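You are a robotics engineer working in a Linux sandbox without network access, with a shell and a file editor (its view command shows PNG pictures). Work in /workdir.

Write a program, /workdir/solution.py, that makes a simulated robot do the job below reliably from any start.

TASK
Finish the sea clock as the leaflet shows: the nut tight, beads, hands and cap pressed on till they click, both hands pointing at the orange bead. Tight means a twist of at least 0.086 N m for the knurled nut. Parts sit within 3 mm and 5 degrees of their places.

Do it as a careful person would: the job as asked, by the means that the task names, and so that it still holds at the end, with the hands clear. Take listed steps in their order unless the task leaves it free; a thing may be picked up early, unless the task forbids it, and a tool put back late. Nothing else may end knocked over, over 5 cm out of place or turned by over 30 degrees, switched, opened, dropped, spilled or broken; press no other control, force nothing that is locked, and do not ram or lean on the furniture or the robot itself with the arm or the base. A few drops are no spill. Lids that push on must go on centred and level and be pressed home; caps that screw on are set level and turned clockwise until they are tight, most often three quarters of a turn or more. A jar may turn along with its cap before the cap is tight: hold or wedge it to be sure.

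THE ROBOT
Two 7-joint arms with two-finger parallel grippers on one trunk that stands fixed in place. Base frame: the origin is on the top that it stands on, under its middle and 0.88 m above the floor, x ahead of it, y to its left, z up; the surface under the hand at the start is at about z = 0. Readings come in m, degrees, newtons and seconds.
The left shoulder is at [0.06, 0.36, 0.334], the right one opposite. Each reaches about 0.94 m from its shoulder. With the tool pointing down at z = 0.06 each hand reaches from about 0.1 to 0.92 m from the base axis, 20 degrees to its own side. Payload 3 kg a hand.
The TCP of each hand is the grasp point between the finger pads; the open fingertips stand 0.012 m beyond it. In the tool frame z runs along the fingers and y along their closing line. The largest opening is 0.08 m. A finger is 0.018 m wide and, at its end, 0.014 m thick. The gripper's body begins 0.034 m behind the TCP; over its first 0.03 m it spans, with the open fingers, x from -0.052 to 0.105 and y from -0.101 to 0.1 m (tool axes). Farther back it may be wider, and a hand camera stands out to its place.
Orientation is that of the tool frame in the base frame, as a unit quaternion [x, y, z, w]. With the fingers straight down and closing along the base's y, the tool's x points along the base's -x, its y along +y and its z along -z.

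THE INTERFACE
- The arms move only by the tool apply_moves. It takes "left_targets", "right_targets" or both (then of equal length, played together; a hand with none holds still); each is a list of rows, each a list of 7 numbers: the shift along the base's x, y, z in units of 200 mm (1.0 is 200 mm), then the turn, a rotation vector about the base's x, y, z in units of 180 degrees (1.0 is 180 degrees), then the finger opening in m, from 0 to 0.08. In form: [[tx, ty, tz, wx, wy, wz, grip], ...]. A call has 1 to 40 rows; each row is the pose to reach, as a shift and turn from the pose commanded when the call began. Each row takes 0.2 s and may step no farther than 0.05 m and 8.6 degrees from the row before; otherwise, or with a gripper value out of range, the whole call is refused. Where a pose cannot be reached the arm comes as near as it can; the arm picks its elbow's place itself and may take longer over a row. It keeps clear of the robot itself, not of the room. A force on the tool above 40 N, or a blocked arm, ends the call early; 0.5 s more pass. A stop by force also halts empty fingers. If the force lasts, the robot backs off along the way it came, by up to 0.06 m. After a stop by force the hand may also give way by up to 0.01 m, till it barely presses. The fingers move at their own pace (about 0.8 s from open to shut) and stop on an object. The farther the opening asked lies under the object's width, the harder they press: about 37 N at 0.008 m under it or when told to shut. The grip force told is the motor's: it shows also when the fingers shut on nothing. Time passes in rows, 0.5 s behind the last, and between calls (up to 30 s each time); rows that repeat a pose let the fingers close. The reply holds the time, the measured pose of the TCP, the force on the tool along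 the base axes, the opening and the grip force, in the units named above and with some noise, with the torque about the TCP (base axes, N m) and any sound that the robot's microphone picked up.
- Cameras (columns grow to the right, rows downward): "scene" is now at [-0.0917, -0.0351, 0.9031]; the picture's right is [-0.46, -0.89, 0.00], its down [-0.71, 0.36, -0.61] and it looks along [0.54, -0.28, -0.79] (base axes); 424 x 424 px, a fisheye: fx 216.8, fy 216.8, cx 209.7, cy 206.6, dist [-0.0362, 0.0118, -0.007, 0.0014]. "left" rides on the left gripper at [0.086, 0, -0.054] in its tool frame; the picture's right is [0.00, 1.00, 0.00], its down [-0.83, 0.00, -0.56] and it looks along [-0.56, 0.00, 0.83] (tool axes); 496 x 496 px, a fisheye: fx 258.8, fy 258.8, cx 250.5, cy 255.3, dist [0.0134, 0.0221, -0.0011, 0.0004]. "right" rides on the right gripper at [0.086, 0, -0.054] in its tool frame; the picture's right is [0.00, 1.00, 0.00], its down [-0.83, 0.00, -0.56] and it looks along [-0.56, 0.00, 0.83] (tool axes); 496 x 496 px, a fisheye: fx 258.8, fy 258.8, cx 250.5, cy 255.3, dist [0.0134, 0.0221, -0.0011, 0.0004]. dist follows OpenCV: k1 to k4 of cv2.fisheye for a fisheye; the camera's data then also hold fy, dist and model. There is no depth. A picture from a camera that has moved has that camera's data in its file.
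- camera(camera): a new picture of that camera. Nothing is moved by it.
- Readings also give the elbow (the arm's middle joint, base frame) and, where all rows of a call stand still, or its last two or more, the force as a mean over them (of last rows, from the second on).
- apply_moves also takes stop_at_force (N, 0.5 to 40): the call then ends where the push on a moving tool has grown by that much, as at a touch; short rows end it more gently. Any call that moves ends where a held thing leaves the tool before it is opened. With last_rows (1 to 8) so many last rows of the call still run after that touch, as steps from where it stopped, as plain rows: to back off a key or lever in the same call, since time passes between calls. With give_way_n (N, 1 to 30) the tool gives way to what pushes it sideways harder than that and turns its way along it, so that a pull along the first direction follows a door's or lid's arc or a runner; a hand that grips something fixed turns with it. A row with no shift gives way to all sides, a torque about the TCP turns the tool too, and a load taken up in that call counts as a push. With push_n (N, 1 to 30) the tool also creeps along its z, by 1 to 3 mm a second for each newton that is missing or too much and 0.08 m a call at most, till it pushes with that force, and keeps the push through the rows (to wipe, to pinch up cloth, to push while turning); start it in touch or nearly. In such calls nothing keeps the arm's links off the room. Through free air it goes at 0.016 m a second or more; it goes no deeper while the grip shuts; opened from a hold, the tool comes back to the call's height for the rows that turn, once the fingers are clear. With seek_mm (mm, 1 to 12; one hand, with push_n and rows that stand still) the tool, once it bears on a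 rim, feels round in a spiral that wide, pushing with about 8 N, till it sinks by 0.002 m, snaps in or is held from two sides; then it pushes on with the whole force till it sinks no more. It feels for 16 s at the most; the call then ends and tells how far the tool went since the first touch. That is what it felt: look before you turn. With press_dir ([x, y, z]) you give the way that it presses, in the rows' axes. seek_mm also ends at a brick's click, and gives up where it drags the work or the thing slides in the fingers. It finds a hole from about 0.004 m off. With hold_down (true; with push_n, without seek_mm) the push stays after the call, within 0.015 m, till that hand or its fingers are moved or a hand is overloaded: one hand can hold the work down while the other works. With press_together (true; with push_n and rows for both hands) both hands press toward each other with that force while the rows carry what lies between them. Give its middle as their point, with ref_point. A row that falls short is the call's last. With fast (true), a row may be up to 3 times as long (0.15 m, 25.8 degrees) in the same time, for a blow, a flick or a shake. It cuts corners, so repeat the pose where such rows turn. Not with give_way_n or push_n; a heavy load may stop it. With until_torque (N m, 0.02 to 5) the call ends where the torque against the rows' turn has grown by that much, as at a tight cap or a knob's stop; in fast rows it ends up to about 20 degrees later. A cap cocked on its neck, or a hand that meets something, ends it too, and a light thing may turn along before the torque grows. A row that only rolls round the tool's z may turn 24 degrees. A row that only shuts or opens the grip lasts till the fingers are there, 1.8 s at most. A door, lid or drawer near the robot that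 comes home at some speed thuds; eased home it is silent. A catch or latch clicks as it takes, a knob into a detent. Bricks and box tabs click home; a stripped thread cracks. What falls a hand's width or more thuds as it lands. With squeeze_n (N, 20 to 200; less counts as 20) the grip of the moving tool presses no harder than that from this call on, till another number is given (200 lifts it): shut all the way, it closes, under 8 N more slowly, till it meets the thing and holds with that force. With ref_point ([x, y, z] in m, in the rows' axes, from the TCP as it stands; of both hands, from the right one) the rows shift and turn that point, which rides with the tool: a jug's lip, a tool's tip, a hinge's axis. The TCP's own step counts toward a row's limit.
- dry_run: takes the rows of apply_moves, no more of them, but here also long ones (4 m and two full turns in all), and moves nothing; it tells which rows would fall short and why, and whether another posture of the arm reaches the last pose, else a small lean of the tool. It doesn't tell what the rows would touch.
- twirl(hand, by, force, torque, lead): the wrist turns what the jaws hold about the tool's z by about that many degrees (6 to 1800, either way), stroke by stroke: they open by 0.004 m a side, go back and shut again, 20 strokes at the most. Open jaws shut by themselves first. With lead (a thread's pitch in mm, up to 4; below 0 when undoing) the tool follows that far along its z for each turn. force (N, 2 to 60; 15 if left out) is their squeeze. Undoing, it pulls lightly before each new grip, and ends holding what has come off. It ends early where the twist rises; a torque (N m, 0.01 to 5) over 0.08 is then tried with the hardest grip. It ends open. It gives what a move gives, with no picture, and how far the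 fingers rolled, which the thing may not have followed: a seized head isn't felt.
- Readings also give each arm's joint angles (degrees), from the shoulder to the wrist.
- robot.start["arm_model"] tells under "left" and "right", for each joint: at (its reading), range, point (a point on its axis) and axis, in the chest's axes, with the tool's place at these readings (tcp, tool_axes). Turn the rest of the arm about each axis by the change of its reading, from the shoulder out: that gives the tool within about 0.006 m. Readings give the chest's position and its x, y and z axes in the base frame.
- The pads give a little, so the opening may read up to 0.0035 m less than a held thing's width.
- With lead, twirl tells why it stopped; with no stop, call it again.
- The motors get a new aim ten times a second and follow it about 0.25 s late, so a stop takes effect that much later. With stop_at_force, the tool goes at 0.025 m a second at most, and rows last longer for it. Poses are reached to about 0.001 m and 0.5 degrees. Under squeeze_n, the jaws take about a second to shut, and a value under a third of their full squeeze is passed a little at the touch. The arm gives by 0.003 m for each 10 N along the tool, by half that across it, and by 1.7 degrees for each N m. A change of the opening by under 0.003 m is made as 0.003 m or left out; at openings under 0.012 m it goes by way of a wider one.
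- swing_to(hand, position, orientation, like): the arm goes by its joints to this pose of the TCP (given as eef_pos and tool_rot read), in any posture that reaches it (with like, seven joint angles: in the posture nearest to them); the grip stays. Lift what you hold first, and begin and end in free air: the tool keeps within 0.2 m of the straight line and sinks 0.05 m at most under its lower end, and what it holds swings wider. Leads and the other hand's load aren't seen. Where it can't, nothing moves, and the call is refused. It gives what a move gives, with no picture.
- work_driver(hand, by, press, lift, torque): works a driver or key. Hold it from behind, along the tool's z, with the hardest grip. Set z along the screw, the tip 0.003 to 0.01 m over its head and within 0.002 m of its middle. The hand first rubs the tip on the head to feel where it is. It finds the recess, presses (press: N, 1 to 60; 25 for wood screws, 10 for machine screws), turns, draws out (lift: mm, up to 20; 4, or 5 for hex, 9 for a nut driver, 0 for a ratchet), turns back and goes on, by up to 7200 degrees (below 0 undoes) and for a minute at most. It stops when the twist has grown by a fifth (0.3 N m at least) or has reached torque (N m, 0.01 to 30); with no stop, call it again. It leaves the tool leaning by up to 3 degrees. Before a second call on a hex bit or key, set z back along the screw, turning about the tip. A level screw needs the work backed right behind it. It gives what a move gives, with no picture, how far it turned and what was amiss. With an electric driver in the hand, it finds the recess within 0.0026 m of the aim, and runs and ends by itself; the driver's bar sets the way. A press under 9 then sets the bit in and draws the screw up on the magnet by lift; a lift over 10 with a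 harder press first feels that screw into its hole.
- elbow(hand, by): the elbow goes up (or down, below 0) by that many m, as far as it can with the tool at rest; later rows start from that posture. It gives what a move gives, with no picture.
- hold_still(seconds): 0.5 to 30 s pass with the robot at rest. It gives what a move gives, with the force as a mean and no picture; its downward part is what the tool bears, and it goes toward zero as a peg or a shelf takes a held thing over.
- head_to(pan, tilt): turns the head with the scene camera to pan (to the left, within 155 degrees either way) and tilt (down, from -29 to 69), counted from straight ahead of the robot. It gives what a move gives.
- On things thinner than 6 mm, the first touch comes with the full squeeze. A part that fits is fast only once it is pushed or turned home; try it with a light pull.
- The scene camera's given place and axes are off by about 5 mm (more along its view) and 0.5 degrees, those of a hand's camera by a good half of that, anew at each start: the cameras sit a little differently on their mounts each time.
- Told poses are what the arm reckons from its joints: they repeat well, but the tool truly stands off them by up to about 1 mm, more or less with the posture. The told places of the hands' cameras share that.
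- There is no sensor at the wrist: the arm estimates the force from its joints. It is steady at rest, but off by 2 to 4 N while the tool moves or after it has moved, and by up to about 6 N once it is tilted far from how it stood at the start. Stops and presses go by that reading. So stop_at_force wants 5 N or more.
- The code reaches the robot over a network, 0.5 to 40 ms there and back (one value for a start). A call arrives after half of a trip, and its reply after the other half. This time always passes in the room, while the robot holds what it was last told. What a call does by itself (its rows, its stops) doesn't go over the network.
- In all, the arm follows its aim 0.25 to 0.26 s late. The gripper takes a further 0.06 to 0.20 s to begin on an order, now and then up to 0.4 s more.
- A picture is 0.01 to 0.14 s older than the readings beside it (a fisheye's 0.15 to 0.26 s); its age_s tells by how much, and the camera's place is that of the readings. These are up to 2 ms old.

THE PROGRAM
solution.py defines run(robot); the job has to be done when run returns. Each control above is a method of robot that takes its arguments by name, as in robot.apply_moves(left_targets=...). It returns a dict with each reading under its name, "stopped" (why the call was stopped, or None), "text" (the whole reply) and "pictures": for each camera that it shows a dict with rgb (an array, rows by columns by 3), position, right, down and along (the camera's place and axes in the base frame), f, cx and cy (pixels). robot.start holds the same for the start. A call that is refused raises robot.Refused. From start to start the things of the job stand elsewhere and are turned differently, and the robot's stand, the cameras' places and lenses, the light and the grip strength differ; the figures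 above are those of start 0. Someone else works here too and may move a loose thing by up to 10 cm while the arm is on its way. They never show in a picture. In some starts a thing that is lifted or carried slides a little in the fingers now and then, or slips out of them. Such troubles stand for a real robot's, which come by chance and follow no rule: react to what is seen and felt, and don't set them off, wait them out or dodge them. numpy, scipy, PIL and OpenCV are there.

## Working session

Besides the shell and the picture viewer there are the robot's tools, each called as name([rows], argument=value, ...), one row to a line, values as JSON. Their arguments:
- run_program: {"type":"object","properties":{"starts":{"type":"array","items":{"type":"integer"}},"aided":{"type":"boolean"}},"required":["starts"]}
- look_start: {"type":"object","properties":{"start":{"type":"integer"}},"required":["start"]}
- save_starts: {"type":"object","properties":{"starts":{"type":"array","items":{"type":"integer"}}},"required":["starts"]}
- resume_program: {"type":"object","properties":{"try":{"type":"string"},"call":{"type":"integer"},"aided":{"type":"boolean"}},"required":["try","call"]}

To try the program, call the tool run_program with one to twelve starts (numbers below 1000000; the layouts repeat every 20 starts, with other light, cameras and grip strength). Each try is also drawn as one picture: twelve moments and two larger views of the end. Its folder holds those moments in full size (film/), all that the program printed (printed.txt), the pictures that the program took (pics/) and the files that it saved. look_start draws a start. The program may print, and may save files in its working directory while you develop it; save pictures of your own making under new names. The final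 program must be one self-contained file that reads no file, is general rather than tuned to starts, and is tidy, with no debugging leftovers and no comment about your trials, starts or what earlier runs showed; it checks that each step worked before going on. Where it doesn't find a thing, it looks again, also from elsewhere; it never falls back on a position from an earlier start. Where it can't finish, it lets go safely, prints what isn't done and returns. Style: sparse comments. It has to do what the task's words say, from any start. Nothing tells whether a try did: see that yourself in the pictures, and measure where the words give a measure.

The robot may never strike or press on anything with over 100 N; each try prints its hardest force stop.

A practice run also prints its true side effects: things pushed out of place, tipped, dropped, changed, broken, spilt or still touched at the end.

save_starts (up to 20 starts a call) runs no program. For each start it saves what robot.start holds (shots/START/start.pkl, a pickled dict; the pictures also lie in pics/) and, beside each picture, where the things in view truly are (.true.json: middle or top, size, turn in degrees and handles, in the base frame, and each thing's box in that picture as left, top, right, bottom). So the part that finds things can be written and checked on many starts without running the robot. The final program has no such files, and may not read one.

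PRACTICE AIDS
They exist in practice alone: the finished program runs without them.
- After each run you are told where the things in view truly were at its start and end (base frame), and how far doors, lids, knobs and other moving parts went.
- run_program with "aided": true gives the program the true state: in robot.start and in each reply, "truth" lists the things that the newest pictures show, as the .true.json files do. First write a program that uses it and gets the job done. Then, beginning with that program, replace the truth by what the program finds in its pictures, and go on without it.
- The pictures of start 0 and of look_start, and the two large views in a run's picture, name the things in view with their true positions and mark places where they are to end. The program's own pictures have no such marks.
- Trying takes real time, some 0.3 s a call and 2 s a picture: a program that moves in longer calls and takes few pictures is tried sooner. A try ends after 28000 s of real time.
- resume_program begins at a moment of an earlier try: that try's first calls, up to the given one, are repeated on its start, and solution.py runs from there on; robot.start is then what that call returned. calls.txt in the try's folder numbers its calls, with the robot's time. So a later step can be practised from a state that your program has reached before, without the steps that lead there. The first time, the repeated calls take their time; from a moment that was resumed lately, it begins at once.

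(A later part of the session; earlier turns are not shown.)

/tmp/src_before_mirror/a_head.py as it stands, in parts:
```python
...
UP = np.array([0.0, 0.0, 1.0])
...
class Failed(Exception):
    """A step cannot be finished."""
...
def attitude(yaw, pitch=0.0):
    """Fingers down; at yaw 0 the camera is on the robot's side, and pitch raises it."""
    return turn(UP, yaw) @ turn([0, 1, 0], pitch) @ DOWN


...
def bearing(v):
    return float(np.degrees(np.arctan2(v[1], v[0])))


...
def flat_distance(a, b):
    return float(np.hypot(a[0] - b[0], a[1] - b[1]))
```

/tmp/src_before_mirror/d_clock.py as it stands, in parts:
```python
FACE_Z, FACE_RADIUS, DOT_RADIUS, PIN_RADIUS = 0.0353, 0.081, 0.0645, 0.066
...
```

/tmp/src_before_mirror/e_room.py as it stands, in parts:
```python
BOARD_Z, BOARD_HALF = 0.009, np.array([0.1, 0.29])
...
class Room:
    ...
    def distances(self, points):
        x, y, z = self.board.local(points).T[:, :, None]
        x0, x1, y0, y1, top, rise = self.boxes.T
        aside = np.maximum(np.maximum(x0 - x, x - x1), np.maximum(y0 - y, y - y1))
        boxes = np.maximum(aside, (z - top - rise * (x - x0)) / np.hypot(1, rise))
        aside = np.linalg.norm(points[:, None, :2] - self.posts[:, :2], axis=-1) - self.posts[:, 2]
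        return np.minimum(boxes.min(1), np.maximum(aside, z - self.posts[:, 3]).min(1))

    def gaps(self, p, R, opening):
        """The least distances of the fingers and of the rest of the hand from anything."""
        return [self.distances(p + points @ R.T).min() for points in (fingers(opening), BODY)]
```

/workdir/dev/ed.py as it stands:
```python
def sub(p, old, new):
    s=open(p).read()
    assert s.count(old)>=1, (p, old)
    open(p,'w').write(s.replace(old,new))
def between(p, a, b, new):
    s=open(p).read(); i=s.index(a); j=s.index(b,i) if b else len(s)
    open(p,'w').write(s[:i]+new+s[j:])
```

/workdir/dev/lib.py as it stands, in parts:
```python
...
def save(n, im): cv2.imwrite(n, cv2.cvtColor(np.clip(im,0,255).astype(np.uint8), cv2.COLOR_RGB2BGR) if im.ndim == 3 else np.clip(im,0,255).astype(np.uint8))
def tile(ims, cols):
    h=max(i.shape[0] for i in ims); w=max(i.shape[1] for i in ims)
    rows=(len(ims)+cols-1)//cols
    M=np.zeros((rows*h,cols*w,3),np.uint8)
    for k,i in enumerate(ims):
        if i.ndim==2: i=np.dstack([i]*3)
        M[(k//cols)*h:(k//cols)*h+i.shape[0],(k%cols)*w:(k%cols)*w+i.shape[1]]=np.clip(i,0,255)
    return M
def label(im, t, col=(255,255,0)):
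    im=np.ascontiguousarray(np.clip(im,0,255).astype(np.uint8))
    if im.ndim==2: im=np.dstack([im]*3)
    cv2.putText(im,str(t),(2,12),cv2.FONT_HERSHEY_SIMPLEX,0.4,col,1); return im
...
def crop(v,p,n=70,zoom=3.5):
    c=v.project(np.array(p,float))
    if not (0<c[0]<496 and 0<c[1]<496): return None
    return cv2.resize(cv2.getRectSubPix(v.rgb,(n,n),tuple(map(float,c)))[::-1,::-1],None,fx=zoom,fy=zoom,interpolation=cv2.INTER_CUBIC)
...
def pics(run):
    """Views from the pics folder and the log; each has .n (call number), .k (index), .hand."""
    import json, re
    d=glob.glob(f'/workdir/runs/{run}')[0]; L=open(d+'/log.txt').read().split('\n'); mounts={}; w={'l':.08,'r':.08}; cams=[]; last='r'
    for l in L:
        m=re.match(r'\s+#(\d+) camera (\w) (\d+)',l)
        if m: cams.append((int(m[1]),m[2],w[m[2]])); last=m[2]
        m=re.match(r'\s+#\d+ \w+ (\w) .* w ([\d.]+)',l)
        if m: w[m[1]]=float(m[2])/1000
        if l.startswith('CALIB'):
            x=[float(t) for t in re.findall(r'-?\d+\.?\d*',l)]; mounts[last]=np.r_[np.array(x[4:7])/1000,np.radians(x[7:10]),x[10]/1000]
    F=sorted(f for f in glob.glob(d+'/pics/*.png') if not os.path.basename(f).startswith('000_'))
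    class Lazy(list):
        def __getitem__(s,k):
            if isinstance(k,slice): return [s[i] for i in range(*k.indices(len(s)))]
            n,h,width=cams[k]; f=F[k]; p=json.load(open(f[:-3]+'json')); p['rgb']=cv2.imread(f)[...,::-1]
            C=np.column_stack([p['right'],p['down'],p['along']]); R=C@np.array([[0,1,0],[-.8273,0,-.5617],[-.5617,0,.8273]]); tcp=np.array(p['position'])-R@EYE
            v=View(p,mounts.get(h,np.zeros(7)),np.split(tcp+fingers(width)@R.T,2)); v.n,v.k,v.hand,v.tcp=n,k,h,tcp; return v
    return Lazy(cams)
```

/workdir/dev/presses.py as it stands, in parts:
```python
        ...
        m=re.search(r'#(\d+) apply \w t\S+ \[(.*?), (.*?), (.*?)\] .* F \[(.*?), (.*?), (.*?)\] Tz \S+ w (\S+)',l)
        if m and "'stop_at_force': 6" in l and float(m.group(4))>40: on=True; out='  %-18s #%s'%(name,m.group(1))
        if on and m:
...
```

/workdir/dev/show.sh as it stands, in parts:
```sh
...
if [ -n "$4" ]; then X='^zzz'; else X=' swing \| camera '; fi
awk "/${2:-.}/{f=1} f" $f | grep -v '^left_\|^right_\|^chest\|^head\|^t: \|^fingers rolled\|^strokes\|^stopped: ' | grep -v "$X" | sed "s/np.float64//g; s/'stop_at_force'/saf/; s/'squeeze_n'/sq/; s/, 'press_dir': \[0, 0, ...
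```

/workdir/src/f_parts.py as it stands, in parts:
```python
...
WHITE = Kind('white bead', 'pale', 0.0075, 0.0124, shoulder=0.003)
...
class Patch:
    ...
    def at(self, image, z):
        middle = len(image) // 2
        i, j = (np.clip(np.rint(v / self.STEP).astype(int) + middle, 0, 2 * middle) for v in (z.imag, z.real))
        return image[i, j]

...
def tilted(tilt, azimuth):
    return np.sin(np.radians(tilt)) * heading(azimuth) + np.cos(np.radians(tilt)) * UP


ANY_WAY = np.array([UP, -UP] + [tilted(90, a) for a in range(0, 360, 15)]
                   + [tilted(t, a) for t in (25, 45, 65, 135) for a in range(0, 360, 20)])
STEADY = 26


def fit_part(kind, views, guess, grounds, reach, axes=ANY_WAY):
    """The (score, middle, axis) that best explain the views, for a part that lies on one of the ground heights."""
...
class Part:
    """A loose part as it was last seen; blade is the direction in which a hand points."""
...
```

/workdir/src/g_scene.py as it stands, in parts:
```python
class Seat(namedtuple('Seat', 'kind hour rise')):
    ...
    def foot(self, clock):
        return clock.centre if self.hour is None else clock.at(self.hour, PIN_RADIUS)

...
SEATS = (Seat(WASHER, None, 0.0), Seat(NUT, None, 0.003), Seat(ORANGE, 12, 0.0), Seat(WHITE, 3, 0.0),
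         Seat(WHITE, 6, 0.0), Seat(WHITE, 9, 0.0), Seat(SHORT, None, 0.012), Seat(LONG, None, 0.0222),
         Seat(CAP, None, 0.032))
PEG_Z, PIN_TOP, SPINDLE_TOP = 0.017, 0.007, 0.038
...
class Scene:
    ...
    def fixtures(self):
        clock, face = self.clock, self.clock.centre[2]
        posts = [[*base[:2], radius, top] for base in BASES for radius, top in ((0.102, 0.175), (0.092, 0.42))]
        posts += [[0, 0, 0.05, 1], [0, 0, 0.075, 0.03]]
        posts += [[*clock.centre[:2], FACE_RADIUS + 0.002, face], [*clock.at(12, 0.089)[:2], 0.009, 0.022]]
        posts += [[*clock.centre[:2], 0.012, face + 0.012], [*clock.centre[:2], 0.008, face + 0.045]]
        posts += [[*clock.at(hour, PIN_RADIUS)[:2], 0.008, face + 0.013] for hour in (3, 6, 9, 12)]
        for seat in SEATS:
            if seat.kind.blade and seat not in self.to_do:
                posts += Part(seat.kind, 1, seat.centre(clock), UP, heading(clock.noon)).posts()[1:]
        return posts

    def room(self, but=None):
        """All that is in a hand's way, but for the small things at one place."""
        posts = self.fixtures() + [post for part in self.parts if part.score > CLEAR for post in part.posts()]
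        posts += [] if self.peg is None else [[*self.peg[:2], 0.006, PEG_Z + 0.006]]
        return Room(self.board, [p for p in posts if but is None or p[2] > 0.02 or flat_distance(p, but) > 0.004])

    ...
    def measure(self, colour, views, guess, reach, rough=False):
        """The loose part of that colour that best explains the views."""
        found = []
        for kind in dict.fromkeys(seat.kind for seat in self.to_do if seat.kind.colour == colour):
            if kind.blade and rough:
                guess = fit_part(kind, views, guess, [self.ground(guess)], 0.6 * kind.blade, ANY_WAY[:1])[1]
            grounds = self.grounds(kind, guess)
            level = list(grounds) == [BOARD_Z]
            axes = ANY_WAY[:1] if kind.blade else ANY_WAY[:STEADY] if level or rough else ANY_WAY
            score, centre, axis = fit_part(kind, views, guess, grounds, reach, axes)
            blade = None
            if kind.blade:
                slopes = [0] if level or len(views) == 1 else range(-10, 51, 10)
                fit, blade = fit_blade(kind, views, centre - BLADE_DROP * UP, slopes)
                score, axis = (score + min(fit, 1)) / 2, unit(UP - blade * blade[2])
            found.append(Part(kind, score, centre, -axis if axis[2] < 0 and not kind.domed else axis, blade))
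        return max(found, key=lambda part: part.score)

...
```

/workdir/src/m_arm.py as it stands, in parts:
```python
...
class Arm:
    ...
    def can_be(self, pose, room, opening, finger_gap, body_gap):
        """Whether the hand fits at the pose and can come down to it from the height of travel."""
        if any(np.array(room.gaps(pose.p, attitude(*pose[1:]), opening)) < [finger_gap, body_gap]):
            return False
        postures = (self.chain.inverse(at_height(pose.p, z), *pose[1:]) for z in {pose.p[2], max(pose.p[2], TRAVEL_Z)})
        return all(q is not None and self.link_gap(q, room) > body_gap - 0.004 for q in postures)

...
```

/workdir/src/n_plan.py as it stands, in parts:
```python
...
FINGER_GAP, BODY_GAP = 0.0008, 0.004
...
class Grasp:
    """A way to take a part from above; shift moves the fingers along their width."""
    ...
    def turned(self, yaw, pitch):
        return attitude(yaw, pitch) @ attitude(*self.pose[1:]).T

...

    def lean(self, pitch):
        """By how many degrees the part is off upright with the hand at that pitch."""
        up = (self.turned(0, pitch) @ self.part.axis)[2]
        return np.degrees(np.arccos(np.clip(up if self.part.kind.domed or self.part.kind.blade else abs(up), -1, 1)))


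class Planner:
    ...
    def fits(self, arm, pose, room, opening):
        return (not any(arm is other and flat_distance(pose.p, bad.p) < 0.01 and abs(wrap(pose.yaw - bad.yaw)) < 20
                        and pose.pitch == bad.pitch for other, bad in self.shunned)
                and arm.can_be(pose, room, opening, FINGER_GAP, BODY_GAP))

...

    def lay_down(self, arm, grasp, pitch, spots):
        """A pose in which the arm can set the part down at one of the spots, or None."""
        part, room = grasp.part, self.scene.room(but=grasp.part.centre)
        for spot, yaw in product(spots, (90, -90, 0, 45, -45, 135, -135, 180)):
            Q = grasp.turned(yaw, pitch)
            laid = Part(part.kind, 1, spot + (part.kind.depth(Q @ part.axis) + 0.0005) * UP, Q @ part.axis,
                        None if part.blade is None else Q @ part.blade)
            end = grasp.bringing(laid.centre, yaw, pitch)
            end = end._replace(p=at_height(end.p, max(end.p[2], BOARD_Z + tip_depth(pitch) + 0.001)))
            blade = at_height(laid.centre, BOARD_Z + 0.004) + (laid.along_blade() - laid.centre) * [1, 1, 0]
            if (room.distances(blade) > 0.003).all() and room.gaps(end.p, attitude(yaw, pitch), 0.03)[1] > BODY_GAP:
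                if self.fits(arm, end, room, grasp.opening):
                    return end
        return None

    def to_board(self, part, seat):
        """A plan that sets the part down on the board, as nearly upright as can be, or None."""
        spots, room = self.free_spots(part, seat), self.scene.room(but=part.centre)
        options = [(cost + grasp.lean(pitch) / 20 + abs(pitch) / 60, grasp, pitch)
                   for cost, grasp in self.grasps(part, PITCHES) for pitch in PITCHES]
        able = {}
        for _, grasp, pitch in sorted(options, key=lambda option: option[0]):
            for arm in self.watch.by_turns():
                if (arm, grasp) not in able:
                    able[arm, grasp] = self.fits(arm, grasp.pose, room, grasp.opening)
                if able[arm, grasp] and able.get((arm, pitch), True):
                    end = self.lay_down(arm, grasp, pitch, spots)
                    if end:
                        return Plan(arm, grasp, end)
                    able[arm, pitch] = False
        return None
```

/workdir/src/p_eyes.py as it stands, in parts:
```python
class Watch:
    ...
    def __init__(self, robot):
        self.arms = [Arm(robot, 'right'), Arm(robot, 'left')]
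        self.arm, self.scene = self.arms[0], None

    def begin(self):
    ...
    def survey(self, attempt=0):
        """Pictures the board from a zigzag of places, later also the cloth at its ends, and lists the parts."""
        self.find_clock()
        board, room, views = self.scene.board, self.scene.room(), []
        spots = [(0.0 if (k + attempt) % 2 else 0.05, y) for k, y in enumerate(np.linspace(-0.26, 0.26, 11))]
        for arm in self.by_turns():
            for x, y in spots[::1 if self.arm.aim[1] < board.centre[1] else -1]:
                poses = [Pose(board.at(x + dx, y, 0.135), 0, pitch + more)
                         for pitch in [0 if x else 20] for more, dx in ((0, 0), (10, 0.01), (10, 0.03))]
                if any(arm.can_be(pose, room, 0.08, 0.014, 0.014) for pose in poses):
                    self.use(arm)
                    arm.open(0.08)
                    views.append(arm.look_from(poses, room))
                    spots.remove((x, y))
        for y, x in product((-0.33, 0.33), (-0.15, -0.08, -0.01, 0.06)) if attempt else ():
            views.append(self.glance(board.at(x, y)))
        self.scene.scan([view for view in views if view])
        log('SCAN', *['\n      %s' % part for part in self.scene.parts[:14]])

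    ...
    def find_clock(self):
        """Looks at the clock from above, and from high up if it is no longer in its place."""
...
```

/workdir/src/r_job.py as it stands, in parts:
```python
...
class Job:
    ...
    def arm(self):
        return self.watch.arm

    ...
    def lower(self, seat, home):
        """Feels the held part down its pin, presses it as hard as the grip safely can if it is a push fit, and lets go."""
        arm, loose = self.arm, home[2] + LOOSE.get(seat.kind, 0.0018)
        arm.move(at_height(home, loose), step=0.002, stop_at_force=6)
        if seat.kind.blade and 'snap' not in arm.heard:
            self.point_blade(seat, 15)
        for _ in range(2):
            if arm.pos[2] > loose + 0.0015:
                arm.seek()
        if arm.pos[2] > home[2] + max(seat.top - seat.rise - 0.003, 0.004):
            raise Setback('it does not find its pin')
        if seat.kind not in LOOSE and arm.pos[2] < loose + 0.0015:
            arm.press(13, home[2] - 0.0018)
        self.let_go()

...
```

View /workdir/runs/040_start50/film.png

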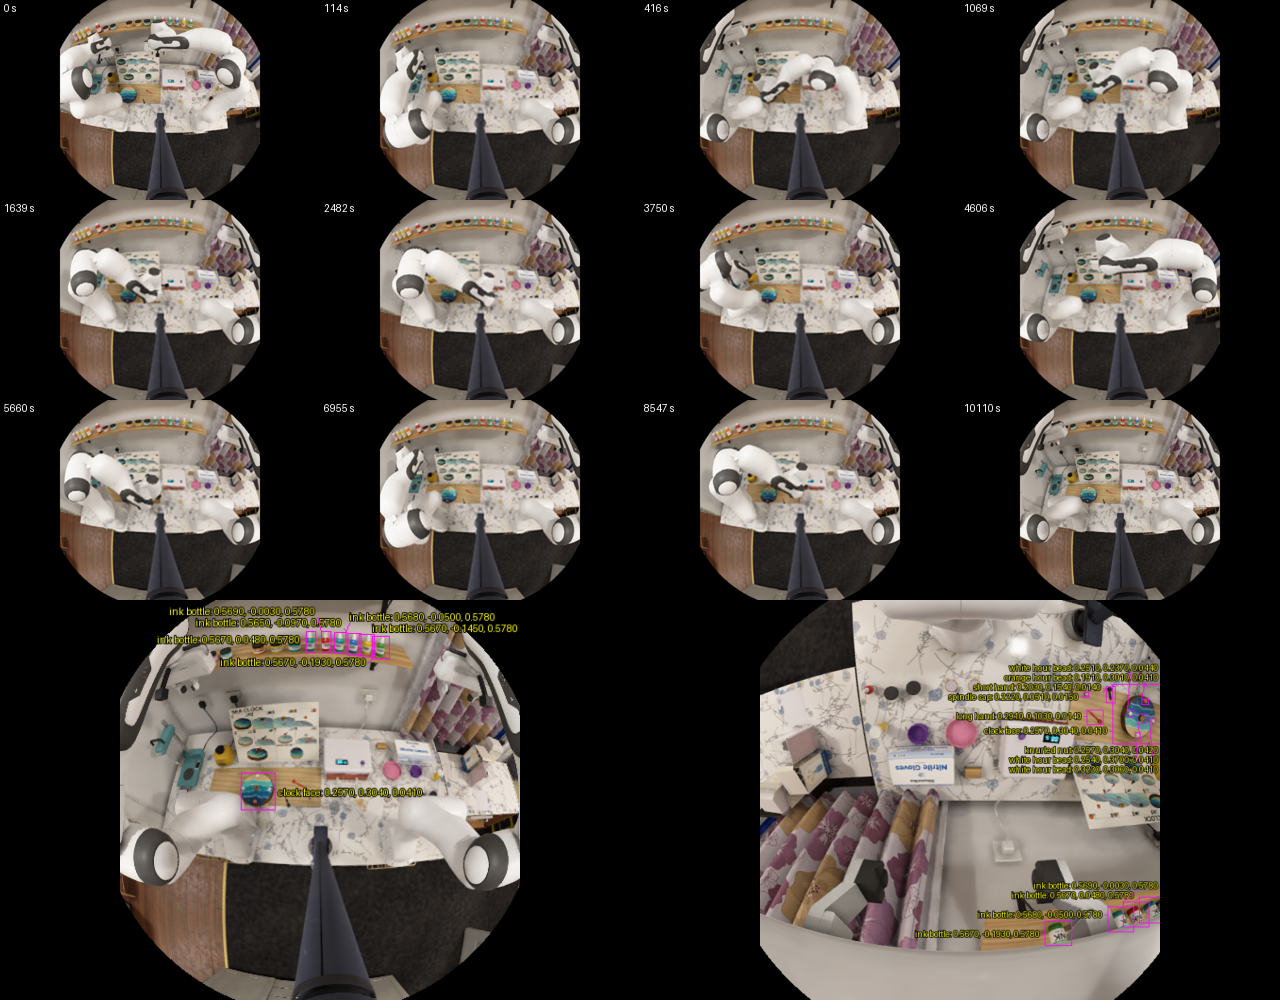

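```bash
cd /workdir && sed -n '602,885p' runs/040_start50/log.txt | grep -v ' swing ' | sed "s/'stop_at_force'/saf/; s/'squeeze_n'/sq/; s/, 'press_dir': \[0, 0, -1\]//; s/   #/#/; s/ apply / /; s/ pitch / p/; s/ yaw / y/; s/, /,/g" | cut -c1-170 | awk 'NR<45 || NR>105'
```

```text
PICK left white bead 0.30 [171.8,570.0,6.2] T0 [171.8 570.   16.9] (10.0,30) END [284.8 179.7  26.4] (-90,30)
#530 l t1023/1309 [185.7,693.6,114.9] y-240.1 p0.1 F [-2.2,-0.6,-1.6] Tz 0.11 w 26.6  
#534 l t1028/1312 [171.3,570.2,52.9] y10.0 p30.2 F [-0.6,-0.2,-2.3] Tz 0.16 w 26.6  
#535 camera l 114 
NEAR 0.46 [ 1.5 -0.4 -0. ] [0. 0. 0.]
#536 l t1029/1314 [171.9,569.4,33.1] y9.9 p30.2 F [-1.2,-0.3,-1.5] Tz 0.15 w 26.6  
#537 l t1031/1315 [171.8,570.2,16.7] y10.0 p30.2 F [-1.0,-1.1,-1.8] Tz 0.06 w 26.6 {saf: 7} 
#538 l t1032/1316 [171.8,570.2,16.7] y10.0 p30.2 F [-1.3,-1.4,-2.0] Tz 0.06 w 14.7 {sq: 60} 
#539 l t1034/1319 [172.0,569.7,115.2] y10.0 p30.2 F [-0.9,-1.0,-2.8] Tz -0.14 w 14.7  
#543 l t1040/1327 [284.8,180.5,42.5] y-89.8 p29.9 F [-1.6,-1.1,0.5] Tz 0.09 w 14.7  
#544 l t1042/1329 [285.3,179.3,26.6] y-89.8 p29.9 F [-0.8,-0.2,0.2] Tz 0.15 w 14.7 {saf: 6} 
#545 l t1043/1331 [285.3,179.3,26.5] y-89.8 p29.9 F [-1.1,-0.4,0.2] Tz 0.14 w 26.6  
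#546 l t1045/1332 [284.5,179.7,115.4] y-89.9 p29.8 F [-2.9,-0.6,-2.8] Tz -0.26 w 26.6  
#553 camera r 115 
#555 camera r 116 
#557 camera r 117 
#559 camera r 118 
INSPECT white bead [285. 180.  16.] 2.00 -> white bead 0.83 [289.3,181.1,16.5] T90 az 105
PICK right white bead 0.83 [289.3,181.1,16.5] T90 az 105 [289.3 181.1  23. ] (105.00000000000001,0) END [287.  177.5  24.9] (135,-29)
#560 r t1069/1357 [302.2,177.1,115.1] y15.1 p-0.1 F [-0.6,0.9,-0.7] Tz -0.03 w 26.6  
#563 r t1073/1360 [289.5,180.8,59.1] y-254.9 p-0.0 F [-0.8,-0.6,-0.6] Tz 0.07 w 26.6  
#564 camera r 119 
NEAR 0.74 [-0.1  0.3 -0. ] [0.5 1.  0. ]
#565 r t1074/1362 [289.5,181.2,40.2] y-254.9 p-0.0 F [0.5,-0.5,0.7] Tz 0.0 w 26.6  
#566 r t1076/1363 [288.8,181.0,23.4] y-254.9 p-0.0 F [-0.9,0.0,0.3] Tz 0.09 w 26.6 {saf: 7} 
#567 r t1077/1364 [288.7,181.0,23.4] y-254.9 p-0.0 F [-1.1,0.1,0.4] Tz 0.09 w 14.0 {sq: 60} 
#568 r t1079/1368 [288.4,180.8,115.5] y-254.9 p-0.0 F [-0.4,0.3,-0.4] Tz -0.11 w 14.0  
#571 r t1083/1374 [287.2,177.6,41.1] y-224.9 p-28.9 F [-2.2,0.9,1.9] Tz 0.09 w 14.0  
#572 r t1085/1377 [287.2,176.6,24.5] y-225.1 p-28.9 F [-2.3,2.0,0.8] Tz 0.15 w 14.0 {saf: 6} 
#573 r t1086/1378 [287.2,177.4,24.7] y-225.1 p-28.9 F [-1.2,1.7,0.3] Tz 0.05 w 26.9  
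#574 r t1089/1380 [287.3,177.2,115.3] y-225.0 p-28.8 F [-1.4,1.6,-0.5] Tz 0.12 w 26.9  
#575 r t1090/1381 [287.2,177.3,115.3] y-225.0 p-28.8 F [-1.3,1.3,-0.4] Tz 0.12 w 79.8  
#577 camera r 120 
#579 camera r 121 
#581 camera r 122 
#584 camera r 123 
INSPECT white bead [285. 180.  19.] 2.00 -> cap 0.21 [277.3,187.2,15.6] T90 az 180
  odd 0.0 0.0
#586 camera r 124 
TRACK [258.62 303.6   35.3 ] -176.62 [0.2 0.  0.5 0.1 0.1 0.4]
#588 camera r 125 
#590 camera r 126 
#592 camera r 127 
#594 camera r 128 
#697 r t1279/1580 [288.7,176.8,40.6] y-45.1 p45.1 F [-1.2,2.1,0.6] Tz 0.12 w 14.0  
#698 r t1281/1582 [288.8,176.9,24.7] y-45.0 p45.0 F [-1.9,1.8,0.7] Tz 0.19 w 14.0 {saf: 6} 
#699 r t1282/1584 [288.8,176.9,24.7] y-45.0 p45.0 F [-1.8,1.8,1.2] Tz 0.2 w 26.9  
#700 r t1285/1587 [288.1,176.5,114.9] y-45.1 p45.0 F [-2.3,1.8,0.9] Tz -0.2 w 26.9  
#701 r t1286/1587 [288.1,176.7,114.9] y-45.0 p45.0 F [-2.4,1.9,0.9] Tz -0.2 w 79.8  
#703 camera r 154 
#707 camera r 155 
#709 camera r 156 
#713 camera r 157 
INSPECT white bead [285. 180.  20.] 2.00 -> white bead 0.93 [274.0,188.9,15.2] T180 az -180
PICK right white bead 0.93 [274.0,188.9,15.2] T180 az -180 [274.  188.9  25.6] (130.0,-23) END [291.9 172.9  24.8] (-45,45)
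#714 r t1315/1612 [265.7,102.7,114.7] y-45.0 p0.3 F [-0.6,-0.6,-0.1] Tz 0.05 w 27.3  
#718 r t1322/1617 [274.5,189.5,61.4] y-230.0 p-23.2 F [-1.3,0.0,0.9] Tz -0.03 w 27.3  
#719 camera r 158 
NEAR 0.62 [-0.1  0.3  0. ] [0.1 1.  0. ]
#720 r t1323/1619 [273.4,188.7,42.5] y-230.0 p-23.0 F [-1.7,0.8,1.4] Tz 0.08 w 27.3  
#721 r t1325/1620 [273.6,189.0,26.1] y-230.0 p-23.0 F [-1.9,0.2,0.5] Tz 0.1 w 27.3 {saf: 7} 
#722 r t1326/1621 [273.6,189.0,26.1] y-230.0 p-23.0 F [-1.6,0.4,0.9] Tz 0.11 w 14.0 {sq: 60} 
#723 r t1328/1624 [273.9,188.8,115.0] y-230.0 p-23.0 F [-1.1,1.1,-0.6] Tz -0.13 w 14.0  
#727 r t1335/1631 [292.0,173.1,40.9] y-45.2 p45.1 F [-2.6,2.0,0.9] Tz 0.06 w 14.0  
#728 r t1337/1634 [292.2,172.7,25.4] y-45.1 p45.0 F [-1.8,2.4,1.2] Tz 0.22 w 14.3 {saf: 6} 
#729 r t1338/1635 [292.2,172.7,25.0] y-45.1 p45.0 F [-1.8,2.1,0.8] Tz 0.11 w 27.3  
#730 r t1340/1637 [291.7,172.4,114.8] y-45.3 p44.9 F [-2.4,1.2,-0.4] Tz -0.14 w 27.3  
#731 r t1342/1638 [291.8,172.6,114.7] y-45.3 p44.9 F [-2.2,1.3,-0.5] Tz -0.13 w 79.8  
#733 camera r 159 
#737 camera r 160 
#739 camera r 161 
#743 camera r 162 
INSPECT white bead [285. 180.  21.] 2.00 -> white bead 0.63 [280.8,176.1,15.2] T0
PICK right white bead 0.63 [280.8,176.1,15.2] T0 [280.8 176.1  24.5] (-45.0,0) END [262.5 237.7  50.8] (-120,0)
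#744 r t1369/1659 [271.1,89.9,115.0] y-44.9 p0.1 F [-0.9,0.9,0.8] Tz -0.01 w 23.4  
#747 r t1371/1661 [280.4,176.7,60.2] y-44.9 p0.0 F [-0.8,-0.9,0.9] Tz 0.1 w 23.4  
#748 camera r 163 
NEAR 0.52 [1.1 0.3 0. ] [0.5 1.  0. ]
#749 r t1372/1663 [281.8,175.8,42.1] y-45.0 p0.1 F [1.2,-1.6,0.7] Tz -0.02 w 23.4  
#750 r t1374/1664 [281.1,175.7,24.4] y-44.9 p0.0 F [-1.0,-0.6,0.7] Tz 0.12 w 23.4 {saf: 7} 
#751 r t1375/1665 [281.1,175.7,24.3] y-44.9 p0.0 F [-1.1,-0.6,0.5] Tz 0.13 w 15.0 {sq: 60} 
#752 r t1377/1667 [281.0,175.9,115.0] y-44.9 p0.0 F [-0.1,0.0,-0.8] Tz -0.16 w 15.0  
#757 camera r 164 
TRACK [258.58 303.33  35.3 ] -176.62 [0.2 0.3 0.4 0.3 0.2 0.4 0.3 0.1]
#758 r t1387/1679 [262.9,237.7,114.5] y-120.3 p0.1 F [-0.3,-0.9,-0.1] Tz -0.04 w 15.0  
#759 r t1388/1681 [262.6,237.4,60.9] y-119.7 p0.1 F [-0.3,-0.3,0.5] Tz 0.01 w 15.0  
#760 r t1390/1683 [262.8,237.3,56.2] y-119.7 p0.0 F [0.5,0.2,0.8] Tz 0.1 w 15.0 {saf: 6} ['stopped in row 5 (right hand): the force on the tool changed by as much as was 
#761 r t1400/1709 [254.5,236.6,54.1] y-120.3 p0.2 F [-0.7,-1.5,7.0] Tz -0.04 w 14.3 {'push_n': 8,'seek_mm': 3} ['the right tool went since the first touch: [-0.0082,-0.00
#762 r t1402/1712 [254.5,236.3,53.9] y-120.3 p-0.1 F [0.3,-0.9,0.1] Tz 0.08 w 23.1  
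#763 r t1404/1714 [255.3,235.4,113.9] y-120.3 p-0.1 F [-1.5,-1.3,-1.1] Tz -0.06 w 23.1  
#764 camera r 165 
TRACK [256.8  303.15  35.3 ] -177.6 [0.3 0.4 0.4 0.3 0.3 0.4 0.4 0.1]
SEAT white bead at 9 o'clock 0.08 4.0
#765 r t1405/1716 [254.9,235.2,114.4] y-120.3 p-0.1 F [-1.3,-0.4,-0.7] Tz 0.02 w 80.1  
#767 camera r 166 
TRACK [257.62 302.93  35.3 ] -177.61 [0.4 0.7 0.6 0.2 0.4 0.2]
SEAT white bead at 9 o'clock 0.16 5.7
#769 camera r 167 
TRACK [256.79 303.08  35.3 ] -177.69 [0.3 0.2 0.2 0.1]
SEAT white bead at 9 o'clock 0.16 -1.6
#771 camera r 168 
#773 camera r 169 
#775 camera r 170 
#779 camera r 171 
INSPECT cap [222.  51.  15.] 0.94 -> cap 0.91 [221.7,50.6,15.0] T0
```

```bash
cd /workdir && grep -n '#761' -A3 runs/040_start50/log.txt | cut -c1-400; sed -n '655,775p' runs/040_start50/log.txt | grep 'INSPECT\|PICK\|SCAN\|^      \|odd' | cut -c1-150; cat > /tmp/t8.py <<'EOF'
import sys; sys.path.insert(0,'/workdir/dev')
from lib import *
V=pics('040_start50'); ims=[]
for k,p in [(120,[277,187,15]),(121,[277,187,15]),(122,[277,187,15]),(123,[277,187,15]),(159,[281,176,15]),(160,[281,176,15]),(161,[281,176,15]),(162,[281,176,15]),(163,[281,176,15]),(164,[281,176,15]),(165,[254,237,43]),(166,[254,237,43]),(167,[254,237,43])]:
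    c=crop(V[k],np.array(p)/1000,60,4)
    if c is not None: ims.append(label(c,k))
save('/tmp/a.png',tile(ims,5))
EOF
python /tmp/t8.py
```

```text
854:   #761 apply r t1400/1709 [254.5, 236.6, 54.1] yaw -120.3 pitch 0.2 F [-0.7, -1.5, 7.0] Tz -0.04 w 14.3 {'push_n': 8, 'seek_mm': 3, 'press_dir': [0, 0, -1]} ['the right tool went since the first touch: [-0.0082, -0.0009, -0.0021]']
855-   #762 apply r t1402/1712 [254.5, 236.3, 53.9] yaw -120.3 pitch -0.1 F [0.3, -0.9, 0.1] Tz 0.08 w 23.1  
856-   #763 apply r t1404/1714 [255.3, 235.4, 113.9] yaw -120.3 pitch -0.1 F [-1.5, -1.3, -1.1] Tz -0.06 w 23.1  
857-   #764 camera r 165 
INSPECT white bead [285. 180.  19.] 2.00 -> cap 0.21 [277.3, 187.2, 15.6] T90 az 180
  odd 0.0 0.0
SCAN 
      long hand 0.94 [306.3, 130.0, 13.5] T0 pt -118.5 
      white bead 1.04 [278.7, 194.9, 15.2] T180 az -180 
      cap 0.94 [222.0, 51.2, 15.0] T0 
      short hand 0.71 [185.6, 145.9, 13.5] T0 pt 23.5 
      short hand 0.31 [180.2, 336.1, 39.8] T9 pt -87.5 
      white bead 0.20 [424.0, 587.4, 8.0] T0 
      white bead 0.11 [325.0, 585.6, 8.0] T0 
      white bead 0.11 [349.0, 585.6, 8.0] T0 
      white bead 0.07 [393.0, 583.5, 8.0] T0 
      white bead 0.07 [426.1, 618.4, 8.0] T0 
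      white bead 0.06 [299.0, 586.7, 8.0] T0
INSPECT white bead [279. 195.  15.] 1.04 -> white bead 0.95 [278.1, 194.8, 15.2] T180 az -180
PICK right white bead 0.95 [278.1, 194.8, 15.2] T180 az -180 [278.1 194.8  25.6] (130.0, -23) END [291.9 172.9  24.8] (-45, 45)
INSPECT white bead [285. 180.  21.] 2.00 -> white bead 0.64 [287.6, 181.8, 16.5] T90 az 150
```

View /tmp/a.png

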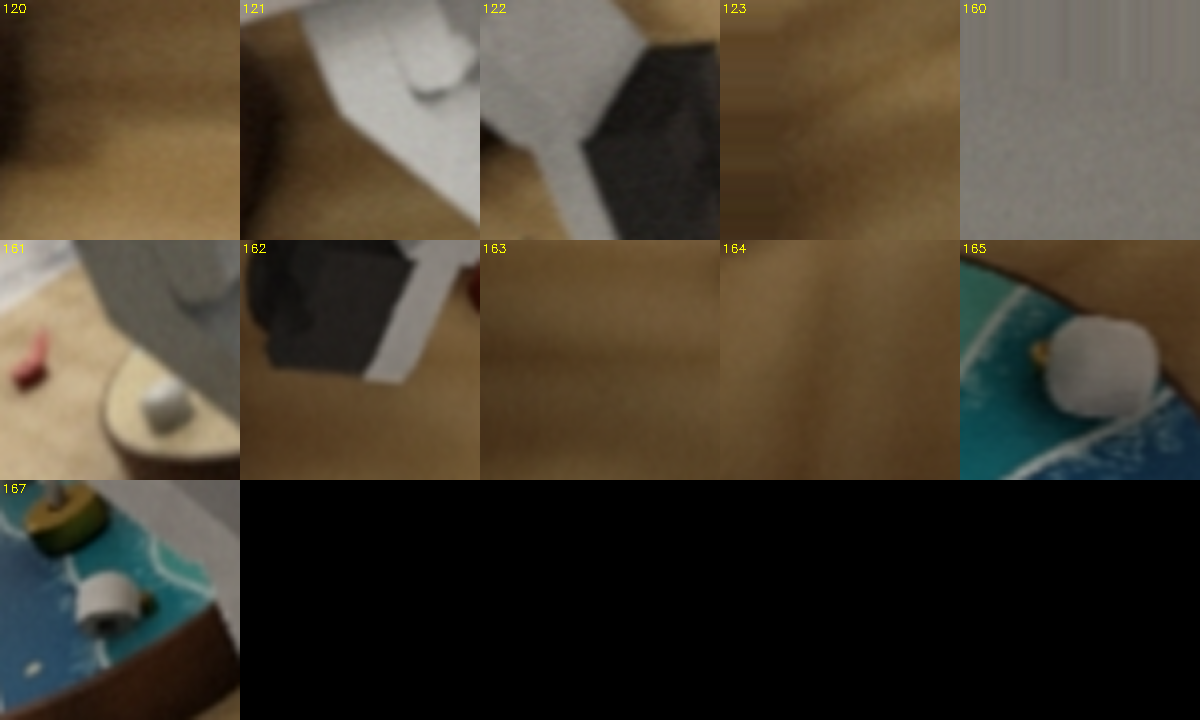

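```bash
cd /workdir && python - <<'EOF'
import sys; sys.path.insert(0,'dev')
from ed import *
sub('dev/lib.py',"""F=sorted(f for f in glob.glob(d+'/pics/*.png') if not os.path.basename(f).startswith('000_'))""","""F=sorted((f for f in glob.glob(d+'/pics/*.png') if not os.path.basename(f).startswith('000_')),key=lambda f:int(os.path.basename(f).split('_')[0]))""")
EOF
cat > /tmp/t8.py <<'EOF'
import sys; sys.path.insert(0,'/workdir/dev')
from lib import *
V=pics('040_start50'); ims=[]
for k,p in [(115,[289,181,15]),(116,[289,181,15]),(117,[289,181,15]),(118,[289,181,15]),(119,[289,181,15]),(149,[287,182,15]),(150,[287,182,15]),(151,[287,182,15]),(152,[287,182,15]),(153,[287,182,15]),(159,[281,176,15]),(160,[281,176,15]),(161,[281,176,15]),(162,[281,176,15]),(163,[281,176,15]),(164,[262.5,237.7,106]),(165,[254,237,43]),(166,[254,237,43]),(167,[254,237,43])]:
    c=crop(V[k],np.array(p)/1000,60,4)
    if c is not None: ims.append(label(c,k))
save('/tmp/a.png',tile(ims,5))
EOF
python /tmp/t8.py
```

```text
(no output)
```

View /tmp/a.png

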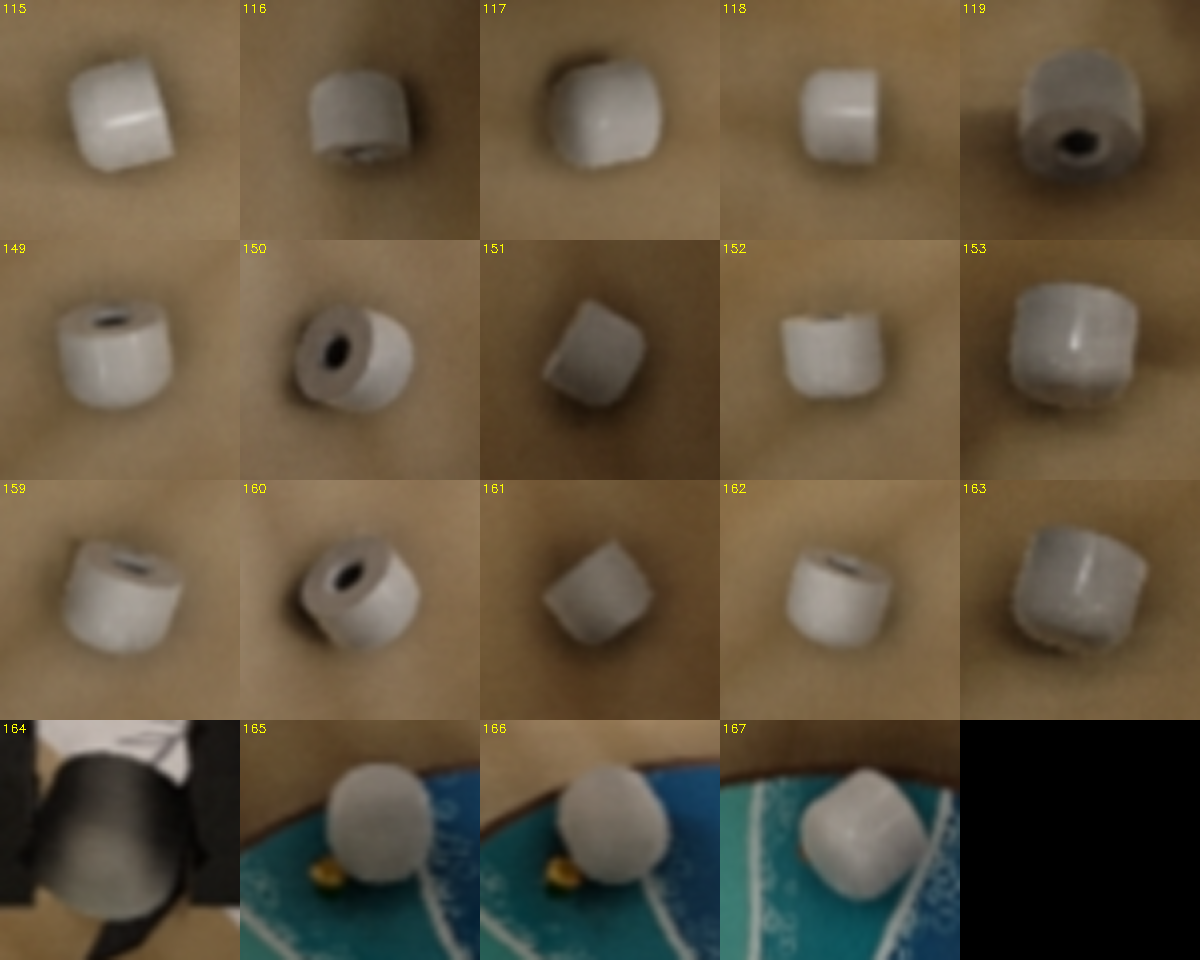

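```bash
cd /workdir && cat > /tmp/t9.py <<'EOF'
import sys; sys.path.insert(0,'/workdir/dev')
from lib import *
V=pics('040_start50')
for ks,p in [(range(115,119),[289,181,15]),(range(149,153),[287,182,15]),(range(159,163),[281,176,15])]:
    vs=[V[k] for k in ks]; out=[]
    for t in (0,90,105,115,125,135,145,155,180):
        axes=np.array([tilted(t,a) for a in range(0,360,15)])
        s,c,a=fit_part(WHITE,vs,np.array(p)/1000,[BOARD_Z],0.005,axes)
        out.append('%d:%.2f@%d'%(t,s+0.04*(t not in(0,90,180)),bearing(a)))
    print(out)
vs=[V[k] for k in (165,166,167)]
print(Part(WHITE,*fit_part(WHITE,vs,np.array([.251,.237,.04]),[FACE_Z],0.005)))
EOF
python /tmp/t9.py; cat dev/cls2.py | head -40; cat dev/replay.py
```

```text
['0:0.66@0', '90:0.82@105', '105:0.67@105', '115:0.56@105', '125:0.53@105', '135:0.47@119', '145:0.44@-90', '155:0.42@165', '180:0.43@0']
['0:0.59@0', '90:0.64@150', '105:0.75@135', '115:0.72@150', '125:0.65@150', '135:0.62@150', '145:0.54@150', '155:0.45@135', '180:0.38@90']
['0:0.63@0', '90:0.61@119', '105:0.73@119', '115:0.70@119', '125:0.59@119', '135:0.56@119', '145:0.53@119', '155:0.47@119', '180:0.38@0']
white bead 0.80 [250.9, 236.9, 44.7] T65 az 59
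import sys; sys.path.insert(0,'/workdir/dev')
from cls import *
for s,tag,t,G,sc in cases():
    p=np.array(t['centre']); o=[]; K=KIND[t['name']]
    for name,vs in (('top',G['top']),('t+o',G['top']+G['obl']),('low',G['low'])):
        if not vs: o.append('-'); continue
        g=sc.grounds(CAP,p); R={}
        for k in (CAP,WHITE):
            for n,ax in (('0',ANY_WAY[:1]),('i',ANY_WAY[1:2]),('l',ANY_WAY[2:STEADY])): R[k.name[0]+n]=fit_part(k,vs,p,g,0.004,ax)
        right=K.name[0]+('0' if t['tilt']<20 else 'i' if t['tilt']>160 else 'l')
        rival=max((k for k in R if k!=right),key=lambda k:R[k][0]); sc_,c,ax=R[right]
        az=wrap(bearing(ax)-(t['yaw']+90)) if right[1]=='l' else 0
        o.append('%.2f %+.2f %s az%4d e%.1f'%(sc_,sc_-R[rival][0],rival,az,1000*flat_distance(c,p)))
    print(s,tag[:3]+tag[-1],'T%-3d'%(t['tilt']),*['| %-26s'%x for x in o],flush=True)
import sys,re; sys.path.insert(0,'/workdir/dev')
from lib import *
from plantest import setup
def num(l): return [float(t) for t in re.findall(r'-?\d+\.?\d*',l)]
def events(run):
    V=pics(run); s=int(run.split('start')[1]); sc=setup(s%20)[1]; cams=[]
    for l in open(f'/workdir/runs/{run}/log.txt'):
        m=re.match(r'\s+#(\d+) camera (\w) (\d+)',l)
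        if m: cams.append(int(m[3])); last=int(m[3])
        elif l.startswith(('TRACK [','CALIB')):
            x=num(l); sc.clock=Clock(np.array(x[:3])/1000,x[3]); cams=[]
        elif l.startswith('====='):
            seat=next(z for z in SEATS if str(z)==l[10:].strip()); sc.to_do=list(SEATS[SEATS.index(seat):])
        elif l.startswith('INSPECT'): yield 'inspect',l.strip(),V,cams[-4:],sc; cams=[]
        elif l.startswith('SEAT'): yield 'seat',l.strip(),V,[last],sc
        elif l[0].isupper(): cams=[]
if __name__=='__main__':
  for run in sys.argv[2:]:
    for what,l,V,ks,sc in events(run):
        if what=='inspect' and sys.argv[1]=='inspect' and re.match('INSPECT (cap|white)',l):
            x=num(l); part=sc.measure('pale',[V[k] for k in ks],np.array(x[:3])/1000,0.008)
            print(run[4:],len(ks),l.split('->')[1],'=>',part)
        if what=='seat' and sys.argv[1]=='seat' and 'cap' in l:
            seat=sc.to_do[0]; sc_,rise=fit_on_pin(seat.kind,V[ks[0]],seat.foot(sc.clock),np.arange(seat.rise-0.004,seat.top+0.001,0.0003))
            print(run[4:],l,'=> %.2f %.1f'%(sc_,1000*(rise-seat.rise)))
```

```bash
cd /workdir && python - <<'EOF'
import sys; sys.path.insert(0,'dev')
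from ed import *
sub('src/f_parts.py',"""ANY_WAY = np.array([UP, -UP] + [tilted(90, a) for a in range(0, 360, 15)]
                   + [tilted(t, a) for t in (25, 45, 65, 135) for a in range(0, 360, 20)])
STEADY = 26
""","""# On level ground a part stands, or lies on its side or its shoulder; against an edge it may lean any way.
STEADY = np.array([UP, -UP] + [tilted(t, a) for t in (90, 108) for a in range(0, 360, 15)])
ANY_WAY = np.vstack([STEADY, [tilted(t, a) for t in (25, 45, 65, 135) for a in range(0, 360, 20)]])
""")
sub('src/g_scene.py',"ANY_WAY[:1] if kind.blade else ANY_WAY[:STEADY] if level or rough else ANY_WAY","UP[None] if kind.blade else STEADY if level or rough else ANY_WAY")
sub('src/g_scene.py',"0.6 * kind.blade, ANY_WAY[:1])","0.6 * kind.blade, UP[None])")
sub('src/g_scene.py',"""        posts += [[*clock.at(hour, PIN_RADIUS)[:2], 0.008, face + 0.013] for hour in (3, 6, 9, 12)]
        for seat in SEATS:
            if seat.kind.blade and seat not in self.to_do:
""","""        for seat in SEATS:
            if seat.hour:
                radius, top = (0.003, PIN_TOP) if seat in self.to_do else (0.008, 0.013)
                posts += [[*seat.foot(clock)[:2], radius, face + top]]
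            elif seat.kind.blade and seat not in self.to_do:
""")
sub('src/n_plan.py',"""    def lean(self, pitch):
        \"\"\"By how many degrees the part is off upright with the hand at that pitch.\"\"\"
        up = (self.turned(0, pitch) @ self.part.axis)[2]
        return np.degrees(np.arccos(np.clip(up if self.part.kind.domed or self.part.kind.blade else abs(up), -1, 1)))
""","""    def awkwardness(self, pitch):
        \"\"\"Let go at that pitch, the part should drop onto its foot, or else lie on its side rather than tumble.\"\"\"
        up = (self.turned(0, pitch) @ self.part.axis)[2]
        lean = np.degrees(np.arccos(np.clip(up if self.part.kind.domed or self.part.kind.blade else abs(up), -1, 1)))
        return lean / 20 if lean < 38 else 4 + abs(lean - 90) / 10
""")
sub('src/n_plan.py',"cost + grasp.lean(pitch) / 20 + abs(pitch) / 60","cost + grasp.awkwardness(pitch) + abs(pitch) / 60")
sub('src/n_plan.py',"""            if (room.distances(blade) > 0.003).all() and room.gaps(end.p, attitude(yaw, pitch), 0.03)[1] > BODY_GAP:
                if self.fits(arm, end, room, grasp.opening):
                    return end
""","""            if (room.distances(blade) > 0.003).all() and room.gaps(end.p, attitude(yaw, pitch), 0.03)[1] > BODY_GAP:
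                if self.fits(arm, end, room, grasp.opening) and (laid.axis[2] > 0.7 or self.can_raise(laid, room)):
                    return end
""")
sub('src/n_plan.py',"""    def lay_down(self""","""    def can_raise(self, part, room):
        \"\"\"Whether there is room to take a lying part with the hand leaning far enough to stand it up.\"\"\"
        grasps = [Grasp(part, bearing(part.axis), 45), Grasp(part, bearing(-part.axis), -29)]
        return any(arm.can_be(g.pose, room, g.opening, FINGER_GAP, 0.012) for g in grasps for arm in self.watch.arms)

    def lay_down(self""")
sub('src/r_job.py',"""        if arm.pos[2] > home[2] + max(seat.top - seat.rise - 0.003, 0.004):
""","""        astray = flat_distance(arm.pos, home) > 0.006 and 'snap' not in arm.heard
        if astray or arm.pos[2] > home[2] + max(seat.top - seat.rise - 0.003, 0.004):
""")
sub('src/p_eyes.py',"""        self.arm, self.scene = self.arms[0], None
""","""        self.arm, self.scene, self.surveys = self.arms[0], None, 0
""")
sub('src/p_eyes.py',"""        self.find_clock()
        board, room, views""","""        self.surveys += 1
        if self.surveys > 16:
            raise Failed('a part stays out of sight')
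        self.find_clock()
        board, room, views""")
EOF
sed -i 's/ANY_WAY\[2:STEADY\]/STEADY[2:26]/; s/for n,ax in ((.0.,ANY_WAY\[:1\]),/for n,ax in (("s",STEADY[26:]),("0",ANY_WAY[:1]),/' dev/cls2.py; grep -n STEADY dev/*.py | cut -c1-150; sed -i "s/for name,vs in (('top',G\['top'\]),('t+o',G\['top'\]+G\['obl'\]),('low',G\['low'\])):/for name,vs in (('t+o',G['top']+G['obl']),):/" dev/cls2.py; time python dev/cls2.py
```

```text
dev/cls2.py:9:            for n,ax in (("s",STEADY[26:]),("0",ANY_WAY[:1]),('i',ANY_WAY[1:2]),('l',STEADY[2:26])): R[k.name[0]+n]=fit_part(k,vs,p,g,0.
7 cap0 T0   | 0.91 +0.27 cl az   0 e0.9 
7 cap1 T90  | 0.83 +0.15 c0 az   5 e1.5 
7 cap2 T90  | 0.94 +0.17 c0 az  -1 e1.2 
7 cap3 T90  | 0.91 +0.14 c0 az  -1 e0.7 
7 cap4 T86  | 0.90 +0.15 c0 az  -9 e1.3 
7 cap5 T86  | 0.84 +0.20 c0 az -11 e1.0 
7 cap6 T90  | 0.83 +0.16 c0 az   1 e1.4 
7 cap7 T90  | 0.80 +0.07 c0 az  -3 e1.3 
7 cap8 T90  | 0.87 +0.19 c0 az  -1 e1.2 
7 whi0 T0   | 0.83 +0.17 wl az   0 e0.7 
7 whi1 T180 | 1.00 +0.29 wl az   0 e0.7 
7 whi2 T90  | 0.91 +0.19 w0 az  -2 e0.6 
7 whi3 T180 | 0.99 +0.27 wl az   0 e0.7 
13 cap0 T0   | 0.72 +0.07 ci az   0 e0.7 
13 cap1 T90  | 0.85 +0.17 c0 az-175 e1.2 
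13 cap2 T90  | 0.87 +0.18 c0 az   3 e1.6 
13 cap3 T90  | 0.87 +0.18 c0 az   3 e1.2 
13 cap4 T180 | 0.95 +0.36 wi az   0 e1.1 
13 cap5 T180 | 1.00 +0.42 wi az   0 e0.8 
13 cap6 T90  | 0.89 +0.17 c0 az  -2 e1.8 
13 cap7 T90  | 0.76 +0.14 c0 az  -2 e1.7 
13 cap8 T90  | 0.80 +0.13 c0 az  -2 e1.6 
17 cap0 T0   | 0.54 +0.19 cl az   0 e1.6 
17 cap1 T0   | 0.90 +0.19 cl az   0 e1.2 
17 cap2 T86  | 0.89 +0.17 c0 az 178 e1.3 
17 cap3 T86  | 0.91 +0.18 c0 az 167 e1.2 
17 cap4 T90  | 0.93 +0.23 c0 az 179 e1.1 
17 cap5 T90  | 0.92 +0.23 c0 az-178 e1.3 
17 cap6 T90  | 0.85 +0.15 c0 az   8 e1.7 
17 cap7 T90  | 0.84 +0.15 c0 az   7 e0.9 
17 cap8 T180 | 0.88 +0.35 wi az   0 e1.3 
17 whi0 T0   | 0.80 +0.21 wl az   0 e0.7 
17 whi1 T85  | 0.84 +0.12 w0 az  -5 e0.5 
17 whi2 T85  | 0.77 +0.07 w0 az   3 e0.2 
17 whi3 T90  | 0.78 +0.14 w0 az  -5 e0.6 
real	0m13.871s
user	0m13.097s
sys	0m0.953s
```

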